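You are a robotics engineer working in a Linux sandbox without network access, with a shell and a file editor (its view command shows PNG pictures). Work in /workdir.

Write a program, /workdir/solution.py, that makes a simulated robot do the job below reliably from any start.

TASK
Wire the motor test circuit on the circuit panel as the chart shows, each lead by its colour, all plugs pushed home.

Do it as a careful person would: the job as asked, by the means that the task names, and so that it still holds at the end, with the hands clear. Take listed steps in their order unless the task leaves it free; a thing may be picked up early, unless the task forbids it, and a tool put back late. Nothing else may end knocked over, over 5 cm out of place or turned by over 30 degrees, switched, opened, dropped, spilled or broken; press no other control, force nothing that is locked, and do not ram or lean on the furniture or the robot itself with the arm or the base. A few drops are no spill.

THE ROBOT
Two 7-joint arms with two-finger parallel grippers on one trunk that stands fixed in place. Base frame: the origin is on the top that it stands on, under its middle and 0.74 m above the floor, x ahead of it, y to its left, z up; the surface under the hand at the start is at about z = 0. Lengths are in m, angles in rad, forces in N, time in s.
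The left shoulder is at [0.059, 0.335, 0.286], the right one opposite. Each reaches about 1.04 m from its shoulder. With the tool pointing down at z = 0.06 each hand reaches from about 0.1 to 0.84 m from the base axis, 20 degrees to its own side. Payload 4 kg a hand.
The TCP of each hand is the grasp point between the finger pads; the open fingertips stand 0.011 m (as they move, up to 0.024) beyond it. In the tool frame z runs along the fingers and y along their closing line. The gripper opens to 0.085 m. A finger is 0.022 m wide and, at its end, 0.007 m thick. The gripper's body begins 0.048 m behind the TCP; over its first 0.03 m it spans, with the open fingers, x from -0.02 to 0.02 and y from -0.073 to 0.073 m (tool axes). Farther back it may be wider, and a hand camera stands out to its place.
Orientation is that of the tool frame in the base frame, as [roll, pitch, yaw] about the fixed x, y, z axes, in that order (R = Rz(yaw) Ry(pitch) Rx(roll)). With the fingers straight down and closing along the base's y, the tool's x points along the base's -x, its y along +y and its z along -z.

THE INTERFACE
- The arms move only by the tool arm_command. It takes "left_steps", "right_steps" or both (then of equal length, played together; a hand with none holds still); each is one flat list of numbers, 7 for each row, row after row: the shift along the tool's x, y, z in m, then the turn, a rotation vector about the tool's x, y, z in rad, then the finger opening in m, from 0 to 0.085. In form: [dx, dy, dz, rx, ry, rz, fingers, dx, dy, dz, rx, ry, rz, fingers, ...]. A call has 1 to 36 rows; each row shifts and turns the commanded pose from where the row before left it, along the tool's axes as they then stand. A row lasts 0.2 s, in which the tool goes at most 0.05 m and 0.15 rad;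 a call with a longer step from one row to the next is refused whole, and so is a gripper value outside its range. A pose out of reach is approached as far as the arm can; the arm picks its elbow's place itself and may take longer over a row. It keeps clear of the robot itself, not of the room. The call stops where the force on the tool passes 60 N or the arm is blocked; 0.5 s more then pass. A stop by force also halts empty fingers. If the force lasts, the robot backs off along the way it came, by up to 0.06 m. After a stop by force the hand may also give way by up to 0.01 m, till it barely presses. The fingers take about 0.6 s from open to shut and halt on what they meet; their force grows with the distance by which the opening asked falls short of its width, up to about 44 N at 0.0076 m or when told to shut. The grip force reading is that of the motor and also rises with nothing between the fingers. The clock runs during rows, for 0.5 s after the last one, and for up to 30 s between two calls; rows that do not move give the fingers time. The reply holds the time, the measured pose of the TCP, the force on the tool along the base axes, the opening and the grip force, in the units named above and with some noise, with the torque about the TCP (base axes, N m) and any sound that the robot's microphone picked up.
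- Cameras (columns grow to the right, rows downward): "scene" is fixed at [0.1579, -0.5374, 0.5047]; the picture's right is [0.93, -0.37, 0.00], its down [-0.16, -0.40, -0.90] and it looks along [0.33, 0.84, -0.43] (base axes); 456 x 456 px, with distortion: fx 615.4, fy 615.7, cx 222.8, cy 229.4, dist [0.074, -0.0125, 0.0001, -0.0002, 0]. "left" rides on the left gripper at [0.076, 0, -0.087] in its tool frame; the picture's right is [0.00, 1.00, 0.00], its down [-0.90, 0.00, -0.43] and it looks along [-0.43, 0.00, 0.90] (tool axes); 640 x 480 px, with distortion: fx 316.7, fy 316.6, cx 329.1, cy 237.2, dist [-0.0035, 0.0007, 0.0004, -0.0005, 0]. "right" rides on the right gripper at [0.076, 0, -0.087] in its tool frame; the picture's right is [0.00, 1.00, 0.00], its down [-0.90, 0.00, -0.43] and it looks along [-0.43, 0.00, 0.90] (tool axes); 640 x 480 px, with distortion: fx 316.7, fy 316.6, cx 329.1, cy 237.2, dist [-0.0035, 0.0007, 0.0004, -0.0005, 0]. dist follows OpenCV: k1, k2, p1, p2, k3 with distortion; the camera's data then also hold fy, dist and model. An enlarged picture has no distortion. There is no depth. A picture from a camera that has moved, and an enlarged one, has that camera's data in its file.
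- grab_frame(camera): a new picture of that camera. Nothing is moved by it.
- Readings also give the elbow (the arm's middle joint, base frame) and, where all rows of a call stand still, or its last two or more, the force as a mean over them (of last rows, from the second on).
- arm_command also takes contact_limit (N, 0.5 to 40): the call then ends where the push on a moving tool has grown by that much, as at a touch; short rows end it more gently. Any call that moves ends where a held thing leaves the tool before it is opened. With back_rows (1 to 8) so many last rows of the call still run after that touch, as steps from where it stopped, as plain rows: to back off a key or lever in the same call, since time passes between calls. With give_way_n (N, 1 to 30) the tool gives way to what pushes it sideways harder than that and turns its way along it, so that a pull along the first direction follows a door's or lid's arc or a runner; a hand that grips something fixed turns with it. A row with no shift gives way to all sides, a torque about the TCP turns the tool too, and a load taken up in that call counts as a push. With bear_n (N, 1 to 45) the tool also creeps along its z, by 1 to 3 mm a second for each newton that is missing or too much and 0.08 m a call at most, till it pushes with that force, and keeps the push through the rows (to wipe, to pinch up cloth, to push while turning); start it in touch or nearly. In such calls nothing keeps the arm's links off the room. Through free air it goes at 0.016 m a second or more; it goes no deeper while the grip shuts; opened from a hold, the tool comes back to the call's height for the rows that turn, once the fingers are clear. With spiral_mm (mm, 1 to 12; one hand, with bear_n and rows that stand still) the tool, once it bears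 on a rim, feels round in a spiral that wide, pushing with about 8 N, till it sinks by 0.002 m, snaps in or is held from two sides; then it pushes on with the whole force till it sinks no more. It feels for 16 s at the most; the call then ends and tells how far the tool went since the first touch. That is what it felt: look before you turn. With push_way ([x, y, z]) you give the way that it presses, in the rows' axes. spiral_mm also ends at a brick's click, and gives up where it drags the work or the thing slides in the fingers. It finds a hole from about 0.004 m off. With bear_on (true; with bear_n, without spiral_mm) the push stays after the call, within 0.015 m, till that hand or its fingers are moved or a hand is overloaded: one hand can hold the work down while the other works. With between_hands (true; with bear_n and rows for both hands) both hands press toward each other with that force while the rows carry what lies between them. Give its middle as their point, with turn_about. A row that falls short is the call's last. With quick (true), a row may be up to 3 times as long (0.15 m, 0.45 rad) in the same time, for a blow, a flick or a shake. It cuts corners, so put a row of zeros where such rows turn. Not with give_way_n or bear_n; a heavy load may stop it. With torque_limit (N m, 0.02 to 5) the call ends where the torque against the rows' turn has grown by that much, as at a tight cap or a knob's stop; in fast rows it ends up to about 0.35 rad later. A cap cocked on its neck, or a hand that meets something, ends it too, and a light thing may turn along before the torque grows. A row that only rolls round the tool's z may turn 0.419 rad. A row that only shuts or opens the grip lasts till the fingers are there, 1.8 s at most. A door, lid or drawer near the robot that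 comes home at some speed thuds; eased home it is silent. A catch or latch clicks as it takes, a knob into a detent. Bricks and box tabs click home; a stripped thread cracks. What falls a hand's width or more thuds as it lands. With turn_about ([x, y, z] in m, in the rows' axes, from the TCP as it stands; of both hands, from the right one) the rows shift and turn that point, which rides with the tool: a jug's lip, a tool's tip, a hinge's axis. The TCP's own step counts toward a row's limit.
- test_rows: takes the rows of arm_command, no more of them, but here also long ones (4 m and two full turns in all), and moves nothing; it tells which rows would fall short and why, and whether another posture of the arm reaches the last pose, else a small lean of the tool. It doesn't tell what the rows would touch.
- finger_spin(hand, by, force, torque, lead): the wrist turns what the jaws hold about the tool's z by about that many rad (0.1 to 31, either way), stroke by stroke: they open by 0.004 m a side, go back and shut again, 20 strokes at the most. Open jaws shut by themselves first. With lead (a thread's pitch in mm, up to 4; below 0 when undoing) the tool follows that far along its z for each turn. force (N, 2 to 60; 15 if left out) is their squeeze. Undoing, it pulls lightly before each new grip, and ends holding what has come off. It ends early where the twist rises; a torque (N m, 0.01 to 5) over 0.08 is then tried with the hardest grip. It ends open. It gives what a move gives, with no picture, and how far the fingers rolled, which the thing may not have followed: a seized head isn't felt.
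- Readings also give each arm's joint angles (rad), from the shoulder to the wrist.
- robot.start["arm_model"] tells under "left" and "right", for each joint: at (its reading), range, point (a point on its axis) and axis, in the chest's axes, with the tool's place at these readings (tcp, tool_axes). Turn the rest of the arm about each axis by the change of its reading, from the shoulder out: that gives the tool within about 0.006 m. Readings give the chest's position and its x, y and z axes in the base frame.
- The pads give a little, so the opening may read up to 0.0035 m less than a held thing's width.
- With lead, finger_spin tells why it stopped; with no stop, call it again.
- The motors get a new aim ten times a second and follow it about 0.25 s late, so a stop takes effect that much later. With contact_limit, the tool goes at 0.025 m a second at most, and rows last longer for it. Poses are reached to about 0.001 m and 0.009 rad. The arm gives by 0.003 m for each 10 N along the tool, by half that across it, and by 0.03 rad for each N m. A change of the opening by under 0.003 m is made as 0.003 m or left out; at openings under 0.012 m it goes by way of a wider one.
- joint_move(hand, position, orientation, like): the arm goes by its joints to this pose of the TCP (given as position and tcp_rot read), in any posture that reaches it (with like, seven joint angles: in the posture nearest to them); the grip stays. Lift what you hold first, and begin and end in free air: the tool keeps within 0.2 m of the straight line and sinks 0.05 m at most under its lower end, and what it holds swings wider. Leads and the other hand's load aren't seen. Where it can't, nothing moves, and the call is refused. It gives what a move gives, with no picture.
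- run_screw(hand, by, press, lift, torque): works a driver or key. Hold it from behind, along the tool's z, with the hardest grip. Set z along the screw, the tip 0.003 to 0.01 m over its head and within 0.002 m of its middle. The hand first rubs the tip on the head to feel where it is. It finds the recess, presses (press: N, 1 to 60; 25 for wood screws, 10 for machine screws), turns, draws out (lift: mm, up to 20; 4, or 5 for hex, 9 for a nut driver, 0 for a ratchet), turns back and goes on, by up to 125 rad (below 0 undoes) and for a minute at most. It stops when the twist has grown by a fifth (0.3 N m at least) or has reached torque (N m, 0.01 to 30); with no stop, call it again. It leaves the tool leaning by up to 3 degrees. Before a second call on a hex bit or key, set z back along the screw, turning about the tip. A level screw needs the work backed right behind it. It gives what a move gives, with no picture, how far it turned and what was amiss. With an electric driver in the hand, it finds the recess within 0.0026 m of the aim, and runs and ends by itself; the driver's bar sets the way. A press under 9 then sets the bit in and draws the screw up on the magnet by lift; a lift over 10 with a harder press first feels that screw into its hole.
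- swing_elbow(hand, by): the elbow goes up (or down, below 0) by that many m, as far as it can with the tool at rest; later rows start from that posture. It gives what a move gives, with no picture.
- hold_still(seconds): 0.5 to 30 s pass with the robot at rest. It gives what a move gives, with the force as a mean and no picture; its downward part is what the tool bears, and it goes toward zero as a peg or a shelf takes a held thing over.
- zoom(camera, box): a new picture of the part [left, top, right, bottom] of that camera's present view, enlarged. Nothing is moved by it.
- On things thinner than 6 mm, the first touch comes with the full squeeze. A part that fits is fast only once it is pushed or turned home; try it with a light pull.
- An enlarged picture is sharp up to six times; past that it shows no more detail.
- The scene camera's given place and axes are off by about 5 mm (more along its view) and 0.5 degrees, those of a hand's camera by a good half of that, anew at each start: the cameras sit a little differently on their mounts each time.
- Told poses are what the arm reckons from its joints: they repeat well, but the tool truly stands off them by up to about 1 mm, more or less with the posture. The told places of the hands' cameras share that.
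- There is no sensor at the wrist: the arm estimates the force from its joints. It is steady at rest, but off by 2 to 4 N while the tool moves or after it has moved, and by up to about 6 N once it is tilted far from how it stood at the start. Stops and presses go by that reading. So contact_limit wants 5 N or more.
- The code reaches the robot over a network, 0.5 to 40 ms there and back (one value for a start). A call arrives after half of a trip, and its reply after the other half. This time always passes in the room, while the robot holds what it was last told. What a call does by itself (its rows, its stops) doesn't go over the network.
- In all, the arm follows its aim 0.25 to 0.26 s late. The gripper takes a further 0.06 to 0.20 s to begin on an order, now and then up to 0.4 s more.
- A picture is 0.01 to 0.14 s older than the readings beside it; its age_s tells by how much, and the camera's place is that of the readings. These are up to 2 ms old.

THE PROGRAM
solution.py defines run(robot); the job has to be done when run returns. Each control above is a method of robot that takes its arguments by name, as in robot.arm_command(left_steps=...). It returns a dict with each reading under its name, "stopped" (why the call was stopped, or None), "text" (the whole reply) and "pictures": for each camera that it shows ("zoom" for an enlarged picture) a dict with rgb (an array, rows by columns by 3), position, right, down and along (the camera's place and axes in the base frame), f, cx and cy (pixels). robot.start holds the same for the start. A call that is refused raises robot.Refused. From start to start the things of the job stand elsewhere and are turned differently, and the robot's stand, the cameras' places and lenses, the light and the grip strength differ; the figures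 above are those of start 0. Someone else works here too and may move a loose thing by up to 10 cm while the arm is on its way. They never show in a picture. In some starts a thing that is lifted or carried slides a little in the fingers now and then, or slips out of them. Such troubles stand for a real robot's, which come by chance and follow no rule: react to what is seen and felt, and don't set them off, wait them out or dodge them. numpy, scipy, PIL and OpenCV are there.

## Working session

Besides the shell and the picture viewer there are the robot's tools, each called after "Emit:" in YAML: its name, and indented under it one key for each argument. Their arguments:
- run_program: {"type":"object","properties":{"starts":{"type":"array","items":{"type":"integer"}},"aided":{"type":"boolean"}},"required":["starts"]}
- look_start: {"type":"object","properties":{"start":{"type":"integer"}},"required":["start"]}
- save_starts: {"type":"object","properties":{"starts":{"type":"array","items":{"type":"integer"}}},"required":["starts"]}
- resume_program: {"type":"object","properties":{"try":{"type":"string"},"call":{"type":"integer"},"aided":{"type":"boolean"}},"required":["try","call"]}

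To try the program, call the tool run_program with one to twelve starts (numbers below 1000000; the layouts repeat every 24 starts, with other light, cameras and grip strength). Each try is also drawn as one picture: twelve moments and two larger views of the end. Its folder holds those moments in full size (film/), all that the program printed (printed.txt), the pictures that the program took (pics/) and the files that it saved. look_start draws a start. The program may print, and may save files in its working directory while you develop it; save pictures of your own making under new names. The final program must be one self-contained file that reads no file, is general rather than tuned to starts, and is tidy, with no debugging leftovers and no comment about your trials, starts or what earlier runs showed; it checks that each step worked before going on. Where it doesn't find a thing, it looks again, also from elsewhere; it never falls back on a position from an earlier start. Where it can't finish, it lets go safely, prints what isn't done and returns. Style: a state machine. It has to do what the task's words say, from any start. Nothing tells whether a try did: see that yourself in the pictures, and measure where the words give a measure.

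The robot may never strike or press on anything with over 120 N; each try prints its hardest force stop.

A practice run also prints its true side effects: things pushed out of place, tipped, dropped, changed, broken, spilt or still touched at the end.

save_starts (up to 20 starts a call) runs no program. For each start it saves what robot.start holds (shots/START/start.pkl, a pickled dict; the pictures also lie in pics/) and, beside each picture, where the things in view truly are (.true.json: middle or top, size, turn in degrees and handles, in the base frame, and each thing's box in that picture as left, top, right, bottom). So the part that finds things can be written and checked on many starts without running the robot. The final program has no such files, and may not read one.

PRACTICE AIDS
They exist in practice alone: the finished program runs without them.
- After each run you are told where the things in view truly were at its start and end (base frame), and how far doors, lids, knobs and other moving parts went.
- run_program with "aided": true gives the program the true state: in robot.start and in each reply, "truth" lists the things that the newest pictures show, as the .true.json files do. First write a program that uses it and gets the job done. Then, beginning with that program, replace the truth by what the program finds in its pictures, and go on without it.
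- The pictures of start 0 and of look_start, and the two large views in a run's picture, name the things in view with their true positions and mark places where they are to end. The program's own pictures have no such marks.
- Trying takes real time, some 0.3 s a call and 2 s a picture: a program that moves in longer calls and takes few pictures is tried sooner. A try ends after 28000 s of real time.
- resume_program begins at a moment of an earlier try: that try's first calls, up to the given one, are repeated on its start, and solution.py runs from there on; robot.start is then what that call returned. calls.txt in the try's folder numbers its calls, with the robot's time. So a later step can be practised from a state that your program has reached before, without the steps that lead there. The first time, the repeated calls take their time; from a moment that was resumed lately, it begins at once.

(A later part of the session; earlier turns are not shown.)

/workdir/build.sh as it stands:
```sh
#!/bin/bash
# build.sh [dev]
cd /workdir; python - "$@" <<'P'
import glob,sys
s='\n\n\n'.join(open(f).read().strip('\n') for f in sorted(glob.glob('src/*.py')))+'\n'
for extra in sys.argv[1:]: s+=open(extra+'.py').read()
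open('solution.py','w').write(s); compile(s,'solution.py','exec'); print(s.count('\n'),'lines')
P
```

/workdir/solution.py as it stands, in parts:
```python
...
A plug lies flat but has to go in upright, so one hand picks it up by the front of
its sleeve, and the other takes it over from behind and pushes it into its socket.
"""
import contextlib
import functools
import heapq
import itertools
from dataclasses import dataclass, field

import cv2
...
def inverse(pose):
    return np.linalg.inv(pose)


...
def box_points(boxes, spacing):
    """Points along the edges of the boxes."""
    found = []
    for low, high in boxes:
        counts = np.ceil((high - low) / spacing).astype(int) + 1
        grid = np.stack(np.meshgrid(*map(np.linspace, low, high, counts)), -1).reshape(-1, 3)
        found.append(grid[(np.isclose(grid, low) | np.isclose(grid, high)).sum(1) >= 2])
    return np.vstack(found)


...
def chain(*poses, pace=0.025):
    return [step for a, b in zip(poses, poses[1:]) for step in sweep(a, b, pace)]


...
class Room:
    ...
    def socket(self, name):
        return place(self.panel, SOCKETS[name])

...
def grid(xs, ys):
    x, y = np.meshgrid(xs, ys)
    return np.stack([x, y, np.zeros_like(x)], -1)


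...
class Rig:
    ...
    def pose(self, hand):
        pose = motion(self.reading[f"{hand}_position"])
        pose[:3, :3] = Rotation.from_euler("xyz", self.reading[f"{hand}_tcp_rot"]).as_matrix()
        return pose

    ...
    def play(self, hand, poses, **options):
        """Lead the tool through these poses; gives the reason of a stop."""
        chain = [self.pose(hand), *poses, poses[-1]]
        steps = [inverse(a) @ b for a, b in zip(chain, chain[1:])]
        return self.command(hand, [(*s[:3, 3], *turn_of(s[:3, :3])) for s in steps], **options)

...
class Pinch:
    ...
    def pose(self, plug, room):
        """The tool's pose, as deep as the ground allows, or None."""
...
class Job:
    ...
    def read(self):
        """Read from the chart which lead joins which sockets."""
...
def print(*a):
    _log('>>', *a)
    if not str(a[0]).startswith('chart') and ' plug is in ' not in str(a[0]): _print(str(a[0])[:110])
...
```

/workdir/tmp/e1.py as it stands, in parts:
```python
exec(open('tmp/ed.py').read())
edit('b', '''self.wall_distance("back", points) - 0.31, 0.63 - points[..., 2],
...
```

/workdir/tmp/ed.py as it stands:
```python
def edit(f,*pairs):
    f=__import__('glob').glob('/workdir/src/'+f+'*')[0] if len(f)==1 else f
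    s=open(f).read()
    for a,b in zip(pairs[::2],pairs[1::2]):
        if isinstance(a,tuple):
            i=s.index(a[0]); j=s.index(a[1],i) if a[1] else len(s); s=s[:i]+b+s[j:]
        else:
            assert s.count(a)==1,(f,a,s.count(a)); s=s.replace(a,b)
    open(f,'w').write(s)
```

Emit:
run_program:
  starts: [220,221,226,227,239,231,213,255,244,251,237,215]
  aided: true

```text
start 220: the program ran to its end; ended at 811 s after 443 calls; force stops 0; side effects: none; picture: runs/046_start220/film.png
truly, at the start (base frame, m): red patch lead middle [0.414, 0.403, 0.002]; red plug middle [0.31, 0.363, 0.006], turned -57.0 degrees; red plug middle [0.328, 0.334, 0.006], turned -57.0 degrees; yellow patch lead middle [0.528, 0.278, 0.002]; yellow plug middle [0.418, 0.267, 0.006], turned -75.0 degrees; yellow plug middle [0.427, 0.234, 0.006], turned -75.0 degrees; blue patch lead middle [0.362, 0.137, 0.002]; blue plug middle [0.256, 0.148, 0.006], turned -96.0 degrees; blue plug middle [0.252, 0.114, 0.006], turned -96.0 degrees; green patch lead middle [0.537, 0.064, 0.002]; green plug middle [0.445, 0.127, 0.006], turned -116.0 degrees; green plug middle [0.431, 0.096, 0.006], turned -116.0 degrees; circuit panel middle [0.274, -0.094, 0.028], turned -101.0 degrees; wiring chart middle [0.542, -0.226, 0.133], turned -94.0 degrees
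truly, at the end (base frame, m): red patch lead middle [0.311, -0.067, 0.067]; red plug middle [0.299, -0.116, 0.05], turned -68.0 degrees; red plug middle [0.319, 0.002, 0.05], turned -99.0 degrees; yellow patch lead middle [0.262, -0.024, 0.078]; yellow plug middle [0.214, -0.067, 0.05], turned 139.0 degrees; yellow plug middle [0.304, -0.083, 0.05], turned 7.0 degrees; blue patch lead middle [0.151, -0.115, 0.121]; blue plug middle [0.199, -0.152, 0.05], turned -70.0 degrees; blue plug middle [0.208, -0.101, 0.05], turned -22.0 degrees; green patch lead middle [0.282, -0.134, 0.108]; green plug middle [0.193, -0.186, 0.05], turned 102.0 degrees; green plug middle [0.313, -0.032, 0.05], turned -87.0 degrees; circuit panel middle [0.271, -0.094, 0.028], turned -100.0 degrees; wiring chart middle [0.542, -0.226, 0.133], turned -94.0 degrees
done: all plugs are home
t=811 calls=443

start 221: the program ran to its end; ended at 856 s after 483 calls; force stops 0; side effects: none; picture: runs/046_start221/film.png
truly, at the start (base frame, m): red patch lead middle [0.347, 0.249, 0.002]; red plug middle [0.262, 0.319, 0.006], turned -118.0 degrees; red plug middle [0.244, 0.291, 0.006], turned -121.0 degrees; yellow patch lead middle [0.321, 0.143, 0.002]; yellow plug middle [0.211, 0.157, 0.006], turned -88.0 degrees; yellow plug middle [0.212, 0.123, 0.006], turned -88.0 degrees; blue patch lead middle [0.381, 0.28, 0.004]; blue plug middle [0.282, 0.234, 0.006], turned -58.0 degrees; blue plug middle [0.301, 0.202, 0.006], turned -53.0 degrees; green patch lead middle [0.56, 0.102, 0.002]; green plug middle [0.449, 0.106, 0.006], turned -84.0 degrees; green plug middle [0.453, 0.072, 0.006], turned -84.0 degrees; circuit panel middle [0.25, -0.1, 0.028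], turned -116.0 degrees; wiring chart middle [0.541, -0.267, 0.133], turned -92.0 degrees
truly, at the end (base frame, m): red patch lead middle [0.345, -0.101, 0.1]; red plug middle [0.27, -0.128, 0.05], turned 133.0 degrees; red plug middle [0.322, -0.02, 0.05], turned -99.0 degrees; yellow patch lead middle [0.202, -0.059, 0.065]; yellow plug middle [0.202, -0.058, 0.05], turned 126.0 degrees; yellow plug middle [0.285, -0.098, 0.05], turned 57.0 degrees; blue patch lead middle [0.158, -0.139, 0.068]; blue plug middle [0.165, -0.135, 0.05], turned 112.0 degrees; blue plug middle [0.187, -0.089, 0.05], turned 49.0 degrees; green patch lead middle [0.265, -0.111, 0.081]; green plug middle [0.15, -0.166, 0.05], turned 11.0 degrees; green plug middle [0.307, -0.051, 0.05], turned -85.0 degrees; circuit panel middle [0.25, -0.1, 0.028], turned -116.0 degrees; wiring chart middle [0.541, -0.267, 0.133], turned -92.0 degrees
truly, parts that move: brown carton back wall turns from 90 (shut) to 0 (open) degrees: 178 at the start, 178 to 178 on the way, 178 at the end; brown carton back bottom flap turns from 90 (shut) to 0 (open) degrees: 0 at the start, 0 to 0 on the way, 0 at the end; brown carton left wall turns from 90 (shut) to 0 (open) degrees: 2 at the start, 2 to 2 on the way, 2 at the end; brown carton left bottom flap turns from 90 (shut) to 0 (open) degrees: 0 at the start, 0 to 0 on the way, 0 at the end; brown carton right bottom flap turns from 90 (shut) to 0 (open) degrees: -0 at the start, -0 to -0 on the way, -0 at the end
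done: all plugs are home
t=856 calls=483

start 226: the program ran to its end; ended at 768 s after 409 calls; force stops 0; side effects: none; picture: runs/046_start226/film.png
truly, at the start (base frame, m): red patch lead middle [0.308, 0.304, 0.002]; red plug middle [0.207, 0.26, 0.006], turned -58.0 degrees; red plug middle [0.225, 0.231, 0.006], turned -58.0 degrees; yellow patch lead middle [0.532, 0.288, 0.002]; yellow plug middle [0.426, 0.258, 0.006], turned -66.0 degrees; yellow plug middle [0.44, 0.227, 0.006], turned -66.0 degrees; blue patch lead middle [0.399, 0.187, 0.002]; blue plug middle [0.307, 0.247, 0.006], turned -115.0 degrees; blue plug middle [0.293, 0.216, 0.006], turned -115.0 degrees; green patch lead middle [0.492, 0.083, 0.002]; green plug middle [0.396, 0.138, 0.006], turned -111.0 degrees; green plug middle [0.384, 0.106, 0.006], turned -111.0 degrees; wiring chart middle [0.549, -0.173, 0.133], turned -90.0 degrees; circuit panel middle [0.238, -0.117, 0.028], turned -91.0 degrees
truly, at the end (base frame, m): red patch lead middle [0.252, -0.096, 0.071]; red plug middle [0.269, -0.134, 0.05], turned -34.0 degrees; red plug middle [0.27, -0.014, 0.05], turned -87.0 degrees; yellow patch lead middle [0.223, -0.156, 0.088]; yellow plug middle [0.177, -0.099, 0.05], turned 77.0 degrees; yellow plug middle [0.269, -0.1, 0.05], turned -109.0 degrees; blue patch lead middle [0.211, -0.157, 0.069]; blue plug middle [0.176, -0.185, 0.05], turned 96.0 degrees; blue plug middle [0.177, -0.133, 0.05], turned 78.0 degrees; green patch lead middle [0.246, -0.162, 0.083]; green plug middle [0.176, -0.219, 0.05], turned 58.0 degrees; green plug middle [0.269, -0.048, 0.05], turned -16.0 degrees; circuit panel middle [0.238, -0.117, 0.028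], turned -91.0 degrees; wiring chart middle [0.549, -0.173, 0.133], turned -90.0 degrees
done: all plugs are home
t=768 calls=409

start 227: the program ran to its end; ended at 1169 s after 579 calls; force stops 0; side effects: none; picture: runs/046_start227/film.png
truly, at the start (base frame, m): red patch lead middle [0.346, 0.35, 0.002]; red plug middle [0.237, 0.331, 0.006], turned -72.0 degrees; red plug middle [0.247, 0.299, 0.006], turned -72.0 degrees; yellow patch lead middle [0.467, 0.297, 0.002]; yellow plug middle [0.358, 0.276, 0.006], turned -70.0 degrees; yellow plug middle [0.369, 0.244, 0.006], turned -70.0 degrees; blue patch lead middle [0.357, 0.207, 0.002]; blue plug middle [0.248, 0.195, 0.006], turned -75.0 degrees; blue plug middle [0.256, 0.162, 0.006], turned -75.0 degrees; green patch lead middle [0.438, 0.13, 0.002]; green plug middle [0.328, 0.141, 0.006], turned -87.0 degrees; green plug middle [0.33, 0.107, 0.006], turned -87.0 degrees; circuit panel middle [0.225, -0.079, 0.028], turned -103.0 degrees; wiring chart middle [0.542, -0.206, 0.133], turned -91.0 degrees
truly, at the end (base frame, m): red patch lead middle [0.296, -0.03, 0.076]; red plug middle [0.251, -0.102, 0.05], turned -27.0 degrees; red plug middle [0.278, 0.015, 0.05], turned -95.0 degrees; yellow patch lead middle [0.177, -0.082, 0.09]; yellow plug middle [0.169, -0.048, 0.05], turned 49.0 degrees; yellow plug middle [0.259, -0.069, 0.05], turned 36.0 degrees; blue patch lead middle [0.18, -0.111, 0.061]; blue plug middle [0.162, -0.082, 0.05], turned -74.0 degrees; blue plug middle [0.15, -0.132, 0.05], turned -75.0 degrees; green patch lead middle [0.234, -0.119, 0.093]; green plug middle [0.27, -0.018, 0.05], turned -144.0 degrees; green plug middle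 [0.143, -0.166, 0.05], turned -87.0 degrees; teal t-shirt middle [0.282, -0.707, 0.044], its own corners (two of the hem, then the upper outer ends) [[0.274, -0.613, 0.004], [0.301, -0.717, 0.002], [0.153, -0.626, 0.012], [0.342, -0.638, 0.001]], the middle of its top edge [0.25, -0.818, 0.004], 12% lying open; circuit panel middle [0.225, -0.078, 0.028], turned -103.0 degrees; calculator middle [0.57, -0.63, 0.01], turned -82.0 degrees; wiring chart middle [0.542, -0.206, 0.133], turned -91.0 degrees
hand_over: the hands cannot meet
done: all plugs are home
t=1169 calls=579

start 239: the program ran to its end; ended at 745 s after 412 calls; force stops 0; side effects: none; picture: runs/046_start239/film.png
truly, at the start (base frame, m): red patch lead middle [0.403, 0.39, 0.002]; red plug middle [0.3, 0.349, 0.006], turned -60.0 degrees; red plug middle [0.317, 0.32, 0.006], turned -60.0 degrees; yellow patch lead middle [0.436, 0.255, 0.002]; yellow plug middle [0.326, 0.263, 0.006], turned -86.0 degrees; yellow plug middle [0.328, 0.229, 0.006], turned -85.0 degrees; blue patch lead middle [0.33, 0.199, 0.002]; blue plug middle [0.219, 0.192, 0.006], turned -78.0 degrees; blue plug middle [0.226, 0.159, 0.006], turned -78.0 degrees; green patch lead middle [0.469, 0.097, 0.002]; green plug middle [0.361, 0.122, 0.006], turned -95.0 degrees; green plug middle [0.359, 0.088, 0.006], turned -95.0 degrees; circuit panel middle [0.261, -0.098, 0.028], turned -88.0 degrees; wiring chart middle [0.547, -0.183, 0.133], turned -91.0 degrees
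truly, at the end (base frame, m): red patch lead middle [0.325, -0.076, 0.079]; red plug middle [0.293, -0.114, 0.05], turned -29.0 degrees; red plug middle [0.289, 0.005, 0.05], turned -27.0 degrees; yellow patch lead middle [0.283, -0.052, 0.075]; yellow plug middle [0.2, -0.083, 0.05], turned 95.0 degrees; yellow plug middle [0.292, -0.08, 0.05], turned -101.0 degrees; blue patch lead middle [0.151, -0.149, 0.128]; blue plug middle [0.202, -0.169, 0.05], turned -37.0 degrees; blue plug middle [0.201, -0.117, 0.05], turned 51.0 degrees; green patch lead middle [0.242, -0.097, 0.085]; green plug middle [0.203, -0.203, 0.05], turned -41.0 degrees; green plug middle [0.29, -0.028, 0.05], turned -70.0 degrees; circuit panel middle [0.261, -0.098, 0.028], turned -88.0 degrees; wiring chart middle [0.547, -0.183, 0.133], turned -91.0 degrees
shove: the fingers did not shut on the red plug alone
done: all plugs are home
t=745 calls=412

start 231: the program ran to its end; ended at 930 s after 515 calls; force stops 0; side effects: none; picture: runs/046_start231/film.png
truly, at the start (base frame, m): red patch lead middle [0.393, 0.597, 0.002]; red plug middle [0.285, 0.575, 0.006], turned -70.0 degrees; red plug middle [0.296, 0.543, 0.006], turned -70.0 degrees; yellow patch lead middle [0.362, 0.322, 0.002]; yellow plug middle [0.271, 0.385, 0.006], turned -116.0 degrees; yellow plug middle [0.256, 0.354, 0.006], turned -116.0 degrees; blue patch lead middle [0.579, 0.451, 0.002]; blue plug middle [0.469, 0.461, 0.006], turned -87.0 degrees; blue plug middle [0.471, 0.427, 0.006], turned -87.0 degrees; green patch lead middle [0.573, 0.359, 0.002]; green plug middle [0.462, 0.364, 0.006], turned -84.0 degrees; green plug middle [0.466, 0.33, 0.006], turned -84.0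 degrees; wiring chart middle [0.591, 0.087, 0.133], turned -86.0 degrees; circuit panel middle [0.304, 0.165, 0.028], turned -96.0 degrees
truly, at the end (base frame, m): red patch lead middle [0.326, 0.249, 0.071]; red plug middle [0.322, 0.159, 0.05], turned -158.0 degrees; red plug middle [0.32, 0.279, 0.05], turned -35.0 degrees; yellow patch lead middle [0.3, 0.234, 0.085]; yellow plug middle [0.321, 0.193, 0.05], turned 166.0 degrees; yellow plug middle [0.229, 0.191, 0.05], turned -107.0 degrees; blue patch lead middle [0.238, 0.159, 0.072]; blue plug middle [0.231, 0.105, 0.05], turned -77.0 degrees; blue plug middle [0.23, 0.157, 0.05], turned 40.0 degrees; green patch lead middle [0.283, 0.18, 0.092]; green plug middle [0.231, 0.071, 0.05], turned 176.0 degrees; green plug middle [0.321, 0.245, 0.05], turned -74.0 degrees; circuit panel middle [0.291, 0.175, 0.028], turned -89.0 degrees; wiring chart middle [0.591, 0.087, 0.133], turned -86.0 degrees
hand_over: the hands cannot meet
done: all plugs are home
t=930 calls=515

start 213: the program ran to its end; ended at 843 s after 449 calls; force stops 0; side effects: none; picture: runs/046_start213/film.png
truly, at the start (base frame, m): red patch lead middle [0.361, 0.598, 0.002]; red plug middle [0.25, 0.604, 0.006], turned -84.0 degrees; red plug middle [0.254, 0.57, 0.006], turned -84.0 degrees; yellow patch lead middle [0.522, 0.564, 0.002]; yellow plug middle [0.412, 0.554, 0.006], turned -76.0 degrees; yellow plug middle [0.421, 0.521, 0.006], turned -76.0 degrees; blue patch lead middle [0.318, 0.365, 0.002]; blue plug middle [0.216, 0.409, 0.006], turned -104.0 degrees; blue plug middle [0.208, 0.376, 0.006], turned -104.0 degrees; green patch lead middle [0.462, 0.411, 0.002]; green plug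 middle [0.353, 0.429, 0.006], turned -91.0 degrees; green plug middle [0.352, 0.395, 0.006], turned -91.0 degrees; wiring chart middle [0.541, 0.14, 0.133], turned -93.0 degrees; circuit panel middle [0.256, 0.156, 0.028], turned -99.0 degrees
truly, at the end (base frame, m): red patch lead middle [0.291, 0.181, 0.068]; red plug middle [0.284, 0.134, 0.05], turned -67.0 degrees; red plug middle [0.303, 0.253, 0.05], turned -85.0 degrees; yellow patch lead middle [0.26, 0.217, 0.075]; yellow plug middle [0.198, 0.182, 0.05], turned 110.0 degrees; yellow plug middle [0.289, 0.168, 0.05], turned -57.0 degrees; blue patch lead middle [0.14, 0.135, 0.063]; blue plug middle [0.185, 0.097, 0.05], turned 70.0 degrees; blue plug middle [0.193, 0.148, 0.05], turned 157.0 degrees; green patch lead middle [0.264, 0.151, 0.081]; green plug middle [0.18, 0.063, 0.05], turned 121.0 degrees; green plug middle [0.297, 0.219, 0.05], turned -83.0 degrees; circuit panel middle [0.256, 0.156, 0.028], turned -99.0 degrees; wiring chart middle [0.541, 0.14, 0.133], turned -93.0 degrees; teal t-shirt middle [0.282, -0.407, 0.044], its own corners (two of the hem, then the upper outer ends) [[0.274, -0.313, 0.004], [0.302, -0.417, 0.002], [0.154, -0.326, 0.012], [0.342, -0.338, 0.001]], the middle of its top edge [0.25, -0.518, 0.004], 12% lying open
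hand_over: the hands cannot meet
done: all plugs are home
t=843 calls=449

start 255: the program ran to its end; ended at 1136 s after 603 calls; force stops 0; side effects: none; picture: runs/046_start255/film.png
truly, at the start (base frame, m): red patch lead middle [0.393, 0.597, 0.002]; red plug middle [0.285, 0.575, 0.006], turned -70.0 degrees; red plug middle [0.296, 0.543, 0.006], turned -70.0 degrees; yellow patch lead middle [0.362, 0.322, 0.002]; yellow plug middle [0.271, 0.385, 0.006], turned -116.0 degrees; yellow plug middle [0.256, 0.354, 0.006], turned -116.0 degrees; blue patch lead middle [0.579, 0.451, 0.002]; blue plug middle [0.469, 0.461, 0.006], turned -87.0 degrees; blue plug middle [0.471, 0.427, 0.006], turned -87.0 degrees; green patch lead middle [0.573, 0.359, 0.002]; green plug middle [0.462, 0.364, 0.006], turned -84.0 degrees; green plug middle [0.466, 0.33, 0.006], turned -84.0 degrees; wiring chart middle [0.591, 0.087, 0.133], turned -86.0 degrees; circuit panel middle [0.304, 0.165, 0.028], turned -96.0 degrees
truly, at the end (base frame, m): red patch lead middle [0.333, 0.196, 0.08]; red plug middle [0.315, 0.165, 0.05], turned -87.0 degrees; red plug middle [0.306, 0.284, 0.05], turned -76.0 degrees; yellow patch lead middle [0.31, 0.208, 0.073]; yellow plug middle [0.312, 0.199, 0.05], turned 46.0 degrees; yellow plug middle [0.22, 0.192, 0.05], turned -75.0 degrees; blue patch lead middle [0.236, 0.144, 0.081]; blue plug middle [0.227, 0.106, 0.05], turned -10.0 degrees; blue plug middle [0.223, 0.158, 0.05], turned 48.0 degrees; green patch lead middle [0.242, 0.175, 0.097]; green plug middle [0.23, 0.072, 0.05], turned 14.0 degrees; green plug middle [0.308, 0.25, 0.05], turned 84.0 degrees; circuit panel middle [0.283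, 0.179, 0.028], turned -86.0 degrees; wiring chart middle [0.591, 0.087, 0.133], turned -86.0 degrees
hand_over: the hands cannot meet
shove: two plugs lie together, with no room to part them
shove: the fingers did not shut on the yellow plug alone
shove: the fingers did not shut on the yellow plug alone
done: all plugs are home
t=1136 calls=603

start 244: the program ran to its end; ended at 871 s after 478 calls; force stops 0; side effects: none; picture: runs/046_start244/film.png
truly, at the start (base frame, m): red patch lead middle [0.414, 0.403, 0.002]; red plug middle [0.31, 0.363, 0.006], turned -57.0 degrees; red plug middle [0.328, 0.334, 0.006], turned -57.0 degrees; yellow patch lead middle [0.528, 0.278, 0.002]; yellow plug middle [0.418, 0.267, 0.006], turned -75.0 degrees; yellow plug middle [0.427, 0.234, 0.006], turned -75.0 degrees; blue patch lead middle [0.362, 0.137, 0.002]; blue plug middle [0.256, 0.148, 0.006], turned -96.0 degrees; blue plug middle [0.252, 0.114, 0.006], turned -96.0 degrees; green patch lead middle [0.537, 0.064, 0.002]; green plug middle [0.445, 0.127, 0.006], turned -116.0 degrees; green plug middle [0.431, 0.096, 0.006], turned -116.0 degrees; circuit panel middle [0.274, -0.094, 0.028], turned -101.0 degrees; wiring chart middle [0.542, -0.226, 0.133], turned -94.0 degrees
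truly, at the end (base frame, m): red patch lead middle [0.31, -0.066, 0.068]; red plug middle [0.302, -0.116, 0.05], turned -14.0 degrees; red plug middle [0.324, 0.002, 0.05], turned -100.0 degrees; yellow patch lead middle [0.261, -0.129, 0.07]; yellow plug middle [0.218, -0.065, 0.05], turned 138.0 degrees; yellow plug middle [0.308, -0.083, 0.05], turned -114.0 degrees; blue patch lead middle [0.221, -0.136, 0.064]; blue plug middle [0.201, -0.15, 0.05], turned 120.0 degrees; blue plug middle [0.211, -0.099, 0.05], turned 37.0 degrees; green patch lead middle [0.283, -0.117, 0.077]; green plug middle [0.195, -0.183, 0.05], turned 25.0 degrees; green plug middle [0.318, -0.032, 0.05], turned -82.0 degrees; circuit panel middle [0.274, -0.094, 0.028], turned -101.0 degrees; teal t-shirt middle [0.282, -0.707, 0.044], its own corners (two of the hem, then the upper outer ends) [[0.274, -0.613, 0.004], [0.301, -0.717, 0.002], [0.153, -0.626, 0.012], [0.342, -0.638, 0.001]], the middle of its top edge [0.25, -0.818, 0.004], 12% lying open; wiring chart middle [0.542, -0.226, 0.133], turned -94.0 degrees; calculator middle [0.57, -0.63, 0.01], turned -82.0 degrees
insert: the red plug did not go into SWITCH 2
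done: all plugs are home
t=871 calls=478

start 251: the program ran to its end; ended at 931 s after 469 calls; force stops 0; side effects: none; picture: runs/046_start251/film.png
truly, at the start (base frame, m): red patch lead middle [0.346, 0.35, 0.002]; red plug middle [0.237, 0.331, 0.006], turned -72.0 degrees; red plug middle [0.247, 0.299, 0.006], turned -72.0 degrees; yellow patch lead middle [0.467, 0.297, 0.002]; yellow plug middle [0.358, 0.276, 0.006], turned -70.0 degrees; yellow plug middle [0.369, 0.244, 0.006], turned -70.0 degrees; blue patch lead middle [0.357, 0.207, 0.002]; blue plug middle [0.248, 0.195, 0.006], turned -75.0 degrees; blue plug middle [0.256, 0.162, 0.006], turned -75.0 degrees; green patch lead middle [0.438, 0.13, 0.002]; green plug middle [0.328, 0.141, 0.006], turned -87.0 degrees; green plug middle [0.33, 0.107, 0.006], turned -87.0 degrees; circuit panel middle [0.225, -0.079, 0.028], turned -103.0 degrees; wiring chart middle [0.542, -0.206, 0.133], turned -91.0 degrees
truly, at the end (base frame, m): red patch lead middle [0.271, -0.054, 0.069]; red plug middle [0.252, -0.103, 0.05], turned -168.0 degrees; red plug middle [0.278, 0.014, 0.05], turned -96.0 degrees; yellow patch lead middle [0.21, -0.016, 0.057]; yellow plug middle [0.17, -0.049, 0.05], turned 119.0 degrees; yellow plug middle [0.259, -0.069, 0.05], turned -12.0 degrees; blue patch lead middle [0.125, -0.098, 0.059]; blue plug middle [0.162, -0.082, 0.05], turned -130.0 degrees; blue plug middle [0.151, -0.133, 0.05], turned 3.0 degrees; green patch lead middle [0.241, -0.129, 0.092]; green plug middle [0.271, -0.019, 0.05], turned -77.0 degrees; green plug middle [0.143, -0.166, 0.05], turned 43.0 degrees; circuit panel middle [0.225, -0.079, 0.028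], turned -103.0 degrees; teal t-shirt middle [0.282, -0.707, 0.044], its own corners (two of the hem, then the upper outer ends) [[0.274, -0.613, 0.004], [0.301, -0.717, 0.002], [0.153, -0.626, 0.012], [0.342, -0.638, 0.001]], the middle of its top edge [0.25, -0.818, 0.004], 12% lying open
hand_over: the hands cannot meet
insert: the green plug did not go into BATTERY -
done: all plugs are home
t=931 calls=469

start 237: the program ran to its end; ended at 773 s after 437 calls; force stops 0; side effects: none; picture: runs/046_start237/film.png
truly, at the start (base frame, m): red patch lead middle [0.361, 0.598, 0.002]; red plug middle [0.25, 0.604, 0.006], turned -84.0 degrees; red plug middle [0.254, 0.57, 0.006], turned -84.0 degrees; yellow patch lead middle [0.522, 0.564, 0.002]; yellow plug middle [0.412, 0.554, 0.006], turned -76.0 degrees; yellow plug middle [0.421, 0.521, 0.006], turned -76.0 degrees; blue patch lead middle [0.318, 0.365, 0.002]; blue plug middle [0.216, 0.409, 0.006], turned -104.0 degrees; blue plug middle [0.208, 0.376, 0.006], turned -104.0 degrees; green patch lead middle [0.462, 0.411, 0.002]; green plug middle [0.353, 0.429, 0.006], turned -91.0 degrees; green plug middle [0.352, 0.395, 0.006], turned -91.0 degrees; wiring chart middle [0.541, 0.14, 0.133], turned -93.0 degrees; circuit panel middle [0.256, 0.156, 0.028], turned -99.0 degrees; calculator middle [0.57, -0.33, 0.01], turned -82.0 degrees
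truly, at the end (base frame, m): red patch lead middle [0.287, 0.18, 0.069]; red plug middle [0.284, 0.134, 0.05], turned -70.0 degrees; red plug middle [0.303, 0.253, 0.05], turned -83.0 degrees; yellow patch lead middle [0.279, 0.167, 0.071]; yellow plug middle [0.198, 0.182, 0.05], turned 159.0 degrees; yellow plug middle [0.289, 0.167, 0.05], turned -84.0 degrees; blue patch lead middle [0.133, 0.145, 0.108]; blue plug middle [0.193, 0.148, 0.05], turned 47.0 degrees; blue plug middle [0.185, 0.097, 0.05], turned 105.0 degrees; green patch lead middle [0.264, 0.123, 0.114]; green plug middle [0.18, 0.063, 0.05], turned -122.0 degrees; green plug middle [0.297, 0.219, 0.05], turned -140.0 degrees; circuit panel middle [0.256, 0.156, 0.028], turned -99.0 degrees; wiring chart middle [0.541, 0.14, 0.133], turned -93.0 degrees; teal t-shirt middle [0.282, -0.407, 0.044], its own corners (two of the hem, then the upper outer ends) [[0.274, -0.313, 0.004], [0.302, -0.417, 0.002], [0.154, -0.326, 0.012], [0.342, -0.338, 0.001]], the middle of its top edge [0.25, -0.518, 0.004], 12% lying open
done: all plugs are home
t=773 calls=437

start 215: the program ran to its end; ended at 730 s after 402 calls; force stops 0; side effects: none; picture: runs/046_start215/film.png
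truly, at the start (base frame, m): red patch lead middle [0.403, 0.39, 0.002]; red plug middle [0.3, 0.349, 0.006], turned -60.0 degrees; red plug middle [0.317, 0.32, 0.006], turned -60.0 degrees; yellow patch lead middle [0.436, 0.255, 0.002]; yellow plug middle [0.326, 0.263, 0.006], turned -86.0 degrees; yellow plug middle [0.328, 0.229, 0.006], turned -85.0 degrees; blue patch lead middle [0.33, 0.199, 0.002]; blue plug middle [0.219, 0.192, 0.006], turned -78.0 degrees; blue plug middle [0.226, 0.159, 0.006], turned -78.0 degrees; green patch lead middle [0.469, 0.097, 0.002]; green plug middle [0.361, 0.122, 0.006], turned -95.0 degrees; green plug middle [0.359, 0.088, 0.006], turned -95.0 degrees; wiring chart middle [0.547, -0.183, 0.133], turned -91.0 degrees; circuit panel middle [0.261, -0.098, 0.028], turned -88.0 degrees
truly, at the end (base frame, m): red patch lead middle [0.259, -0.062, 0.064]; red plug middle [0.293, -0.114, 0.05], turned -162.0 degrees; red plug middle [0.289, 0.006, 0.05], turned -63.0 degrees; yellow patch lead middle [0.269, -0.064, 0.074]; yellow plug middle [0.2, -0.083, 0.05], turned -27.0 degrees; yellow plug middle [0.292, -0.08, 0.05], turned -102.0 degrees; blue patch lead middle [0.159, -0.148, 0.138]; blue plug middle [0.202, -0.169, 0.05], turned -27.0 degrees; blue plug middle [0.201, -0.117, 0.05], turned 52.0 degrees; green patch lead middle [0.268, -0.148, 0.089]; green plug middle [0.203, -0.203, 0.05], turned 33.0 degrees; green plug middle [0.29, -0.028, 0.05], turned -77.0 degrees; circuit panel middle [0.261, -0.098, 0.028], turned -88.0 degrees; teal t-shirt middle [0.283, -0.707, 0.044], its own corners (two of the hem, then the upper outer ends) [[0.274, -0.613, 0.004], [0.302, -0.717, 0.002], [0.154, -0.626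, 0.012], [0.342, -0.638, 0.001]], the middle of its top edge [0.25, -0.817, 0.004], 12% lying open; wiring chart middle [0.547, -0.183, 0.133], turned -91.0 degrees; calculator middle [0.57, -0.63, 0.01], turned -82.0 degrees
hand_over: the hands cannot meet
done: all plugs are home
t=730 calls=402
```

```bash
cd /workdir; for s in 227 231 213 255 251 215; do echo == $s; grep -B9 "cannot meet" runs/046_start$s/log.txt | cut -c1-150; done; for s in 231 255; do echo == $s; awk '/^[A-Z_]+ #/{st=$1 $2} /^   panel \[/{ if ($0!=last) {split($0,a,/[][ ]+/); x=a[3]; y=a[4]; if ((x-lx)^2+(y-ly)^2>4) print st, $0; lx=x; ly=y} }' runs/046_start$s/log.txt; done
```

```text
== 227
APPROACH #27 t=65
   [0.249 0.16  0.006] az -165 el 0 m 0.60 err [ 1.9  0.4 -0.5] tilt 0/90
PICK #30 t=78
   w 10.8
HAND_OVER #34 t=87
   meet [0.36  0.107 0.227] (0, 10)
   part l8/37
   held [-7.4 24.7] ang 45 moved [-3.4  3. ] 35 m 0.70 w 10.8 err [ 0.4 -1.7  0.4] tilt 75/25
   make room right
>> hand_over: the hands cannot meet
== 231
   w 10.8
HAND_OVER #36 t=80
   meet [0.36  0.391 0.189] (0, 10)
   held not seen
   meet [0.373 0.428 0.185] (-60, 10)
   held not seen
   meet [0.354 0.431 0.188] (60, 10)
   held [-27.7  35.5] ang -43 moved [-23.1  13.9] 113 m 0.57 w 10.8 err [ 3.9 -9.3 -1.1] tilt 26/106
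   make room right
>> hand_over: the hands cannot meet
== 213
   blue MOTOR + [0.364 0.347 0.008] az 55 el -23 m 0.65 ('left', 1, 20, 0, 0, 0.007) True {'r': 2, 'y': 2, 'g': 2, 'b': 1}
APPROACH #98 t=212
   [0.364 0.347 0.008] az 55 el -22 m 0.64 err [-0.2 -0.3  0.4] tilt 22/68
PICK #100 t=222
   w 10.9
HAND_OVER #104 t=231
   wriggle right False
   make room right
   cpu 10
>> hand_over: the hands cannot meet
== 255
   yellow SWITCH 1 [0.248 0.359 0.006] az 155 el 0 m 0.56 ('left', -1, 20, 0, 0, 0.007) True {'r': 2, 'y': 2, 'g': 2, 'b': 2}
APPROACH #27 t=59
   [0.248 0.359 0.006] az 154 el 0 m 0.56 err [ 1.   0.7 -0.5] tilt 0/90
PICK #30 t=67
   w 10.8
HAND_OVER #34 t=76
   meet [0.3   0.344 0.179] (-110, 10)
   held not seen
   make room right
>> hand_over: the hands cannot meet
== 251
APPROACH #28 t=63
   [0.248 0.159 0.006] az -165 el 0 m 0.65 err [ 0.7 -0.2 -0.5] tilt 0/90
PICK #31 t=76
   w 10.8
HAND_OVER #35 t=85
   meet [0.36  0.107 0.226] (0, 10)
   part l8/37
   held [-4.6 22.2] ang 49 moved [-1.   1.4] 31 m 0.67 w 10.8 err [ 0.7 -1.4 -0.4] tilt 71/21
   make room right
>> hand_over: the hands cannot meet
== 215
WATCH #191 t=350
   panel [260.9 -98.7] -88.4
   red BATTERY + [0.308 0.315 0.006] az -150 el 0 m 0.76 ('left', -1, 10, 0, 0, 0.007) True {'r': 2, 'g': 2}
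APPROACH #197 t=361
   [0.309 0.315 0.006] az -150 el 0 m 0.73 err [ 0.6 -0.2 -0.5] tilt 0/90
PICK #200 t=371
   w 10.8
HAND_OVER #204 t=381
   make room right
>> hand_over: the hands cannot meet
== 231
WATCH#22    panel [305.  164.5] -96.1
RECOVER#53    panel [290.8 174.8] -89.3
== 255
WATCH#20    panel [303.7 165.3] -96.1
RECOVER#40    panel [282.7 180.1] -85.7
```

```bash
cd /workdir; python - <<'P'
exec(open('tmp/ed.py').read())
edit('a',
'''        grid = np.stack(np.meshgrid(*map(np.linspace, low, high, counts)), -1).reshape(-1, 3)
        found.append(grid[(np.isclose(grid, low) | np.isclose(grid, high)).sum(1) >= 2])''',
'''        points = np.stack(np.meshgrid(*map(np.linspace, low, high, counts)), -1).reshape(-1, 3)
        found.append(points[(np.isclose(points, low) | np.isclose(points, high)).sum(1) >= 2])''',
'''its sleeve, and the other takes it over from behind and pushes it into its socket.
"""''',
'''its sleeve, and the other takes it over from behind and pushes it into its socket.

The states of the job (see Job):
    first            survey -> seek_chart -> calibrate -> read
    for each plug    watch -> approach -> pick -> hand_over -> insert -> let_stand
    when needed      shove, lay_down, unplug, and recover after any step that has failed
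    last             inspect, and press for a plug that is not home
"""''')
edit('e',
'''        chain = [self.pose(hand), *poses, poses[-1]]
        steps = [inverse(a) @ b for a, b in zip(chain, chain[1:])]''',
'''        path = [self.pose(hand), *poses, poses[-1]]
        steps = [inverse(a) @ b for a, b in zip(path, path[1:])]''')
P
./build.sh; python - <<'P'
import ast,re,collections
src=open('/workdir/solution.py').read(); t=ast.parse(src)
names=collections.Counter(re.findall(r'[A-Za-z_][A-Za-z_0-9]*',src))
for n in ast.walk(t):
    if isinstance(n,(ast.FunctionDef,ast.ClassDef)) and names[n.name]<2: print('unused def',n.name)
    if isinstance(n,ast.Name) and isinstance(n.ctx,ast.Store) and names[n.id]<2 and n.id!='_': print('unused name',n.id,n.lineno)
    if isinstance(n,ast.Attribute) and isinstance(n.ctx,ast.Store) and names[n.attr]<2: print('unused attr',n.attr)
for f in ast.walk(t):
    if isinstance(f,ast.FunctionDef):
        loads={x.id for x in ast.walk(f) if isinstance(x,ast.Name) and isinstance(x.ctx,ast.Load)}
        st={x.id for x in ast.walk(f) if isinstance(x,ast.Name) and isinstance(x.ctx,ast.Store)}|{a.arg for a in f.args.args}
        u=st-loads-{'_','self','cls'}
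        if u: print('unused local',f.name,u)
P
grep -n -i "truth\|open(\|pickle\|debug\|trial\|start [0-9]\|layout\|TODO" solution.py; awk 'length>120' solution.py; grep -n "print(" solution.py; grep -n "^#\|  # " solution.py | cut -c1-140
```

```text
2596 lines
unused def __call__
1835:                print(f"{state.__name__}: {trouble}")
1978:                print("chart:", "; ".join(f"{colour} {a} to {b}" for colour, (a, b) in self.wiring.items()))
2418:        print(f"{self.errand.colour} plug is in {self.errand.socket}")
2586:                    print(f"finish: {trouble}")
2590:            print("not done: the chart was not read, and no lead is wired")
2592:            print(f"not done: {', '.join(missing)}" if missing else "done: all plugs are home")
28:# The panel, in its own axes: x to its right, y to its far edge, z up from the table.
37:# Middle and half size of the part that belongs to each pair of sockets.
41:# The chart is a leaning card with a drawing of the panel; its origin is under its middle.
53:# ---------------------------------------------------------------- geometry
190:# ---------------------------------------------------------------- the robot's body and the room
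216:# How far each of these points has to stay from the table and the panel.
218:# The arm's thickness at the points of its skeleton; the elbow and the wrist stand out.
343:# The parts on the panel as middle, half size and height; three boxes stand for the round motor.
399:# ---------------------------------------------------------------- pictures
401:# Hue, half the range of hue, and saturation of each lead.
503:# ---------------------------------------------------------------- walls, panel and chart
768:# ---------------------------------------------------------------- finding plugs
796:# A plug's outline as (distance behind the front face, radius), and its front rim as cosines.
1103:# ---------------------------------------------------------------- moving
1518:# ---------------------------------------------------------------- grips and plans
1525:# Places round a socket's middle at which the pin feels for the hole.
1794:# ---------------------------------------------------------------- the job
1841:    # ------------------------------------------------------------ what is known
1872:    # ------------------------------------------------------------ getting to know the room
1983:    # ------------------------------------------------------------ choosing a plug
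2121:    # ------------------------------------------------------------ moving a plug
2488:    # ------------------------------------------------------------ plugs that stand in sockets
2525:    # ------------------------------------------------------------ the end
```

```bash
cd /workdir; cp -r src tmp/src_v11; cp solution.py tmp/final_v11.py; md5sum solution.py
```

```text
81677ac3a430680eb4ade57a5de23781  solution.py
```

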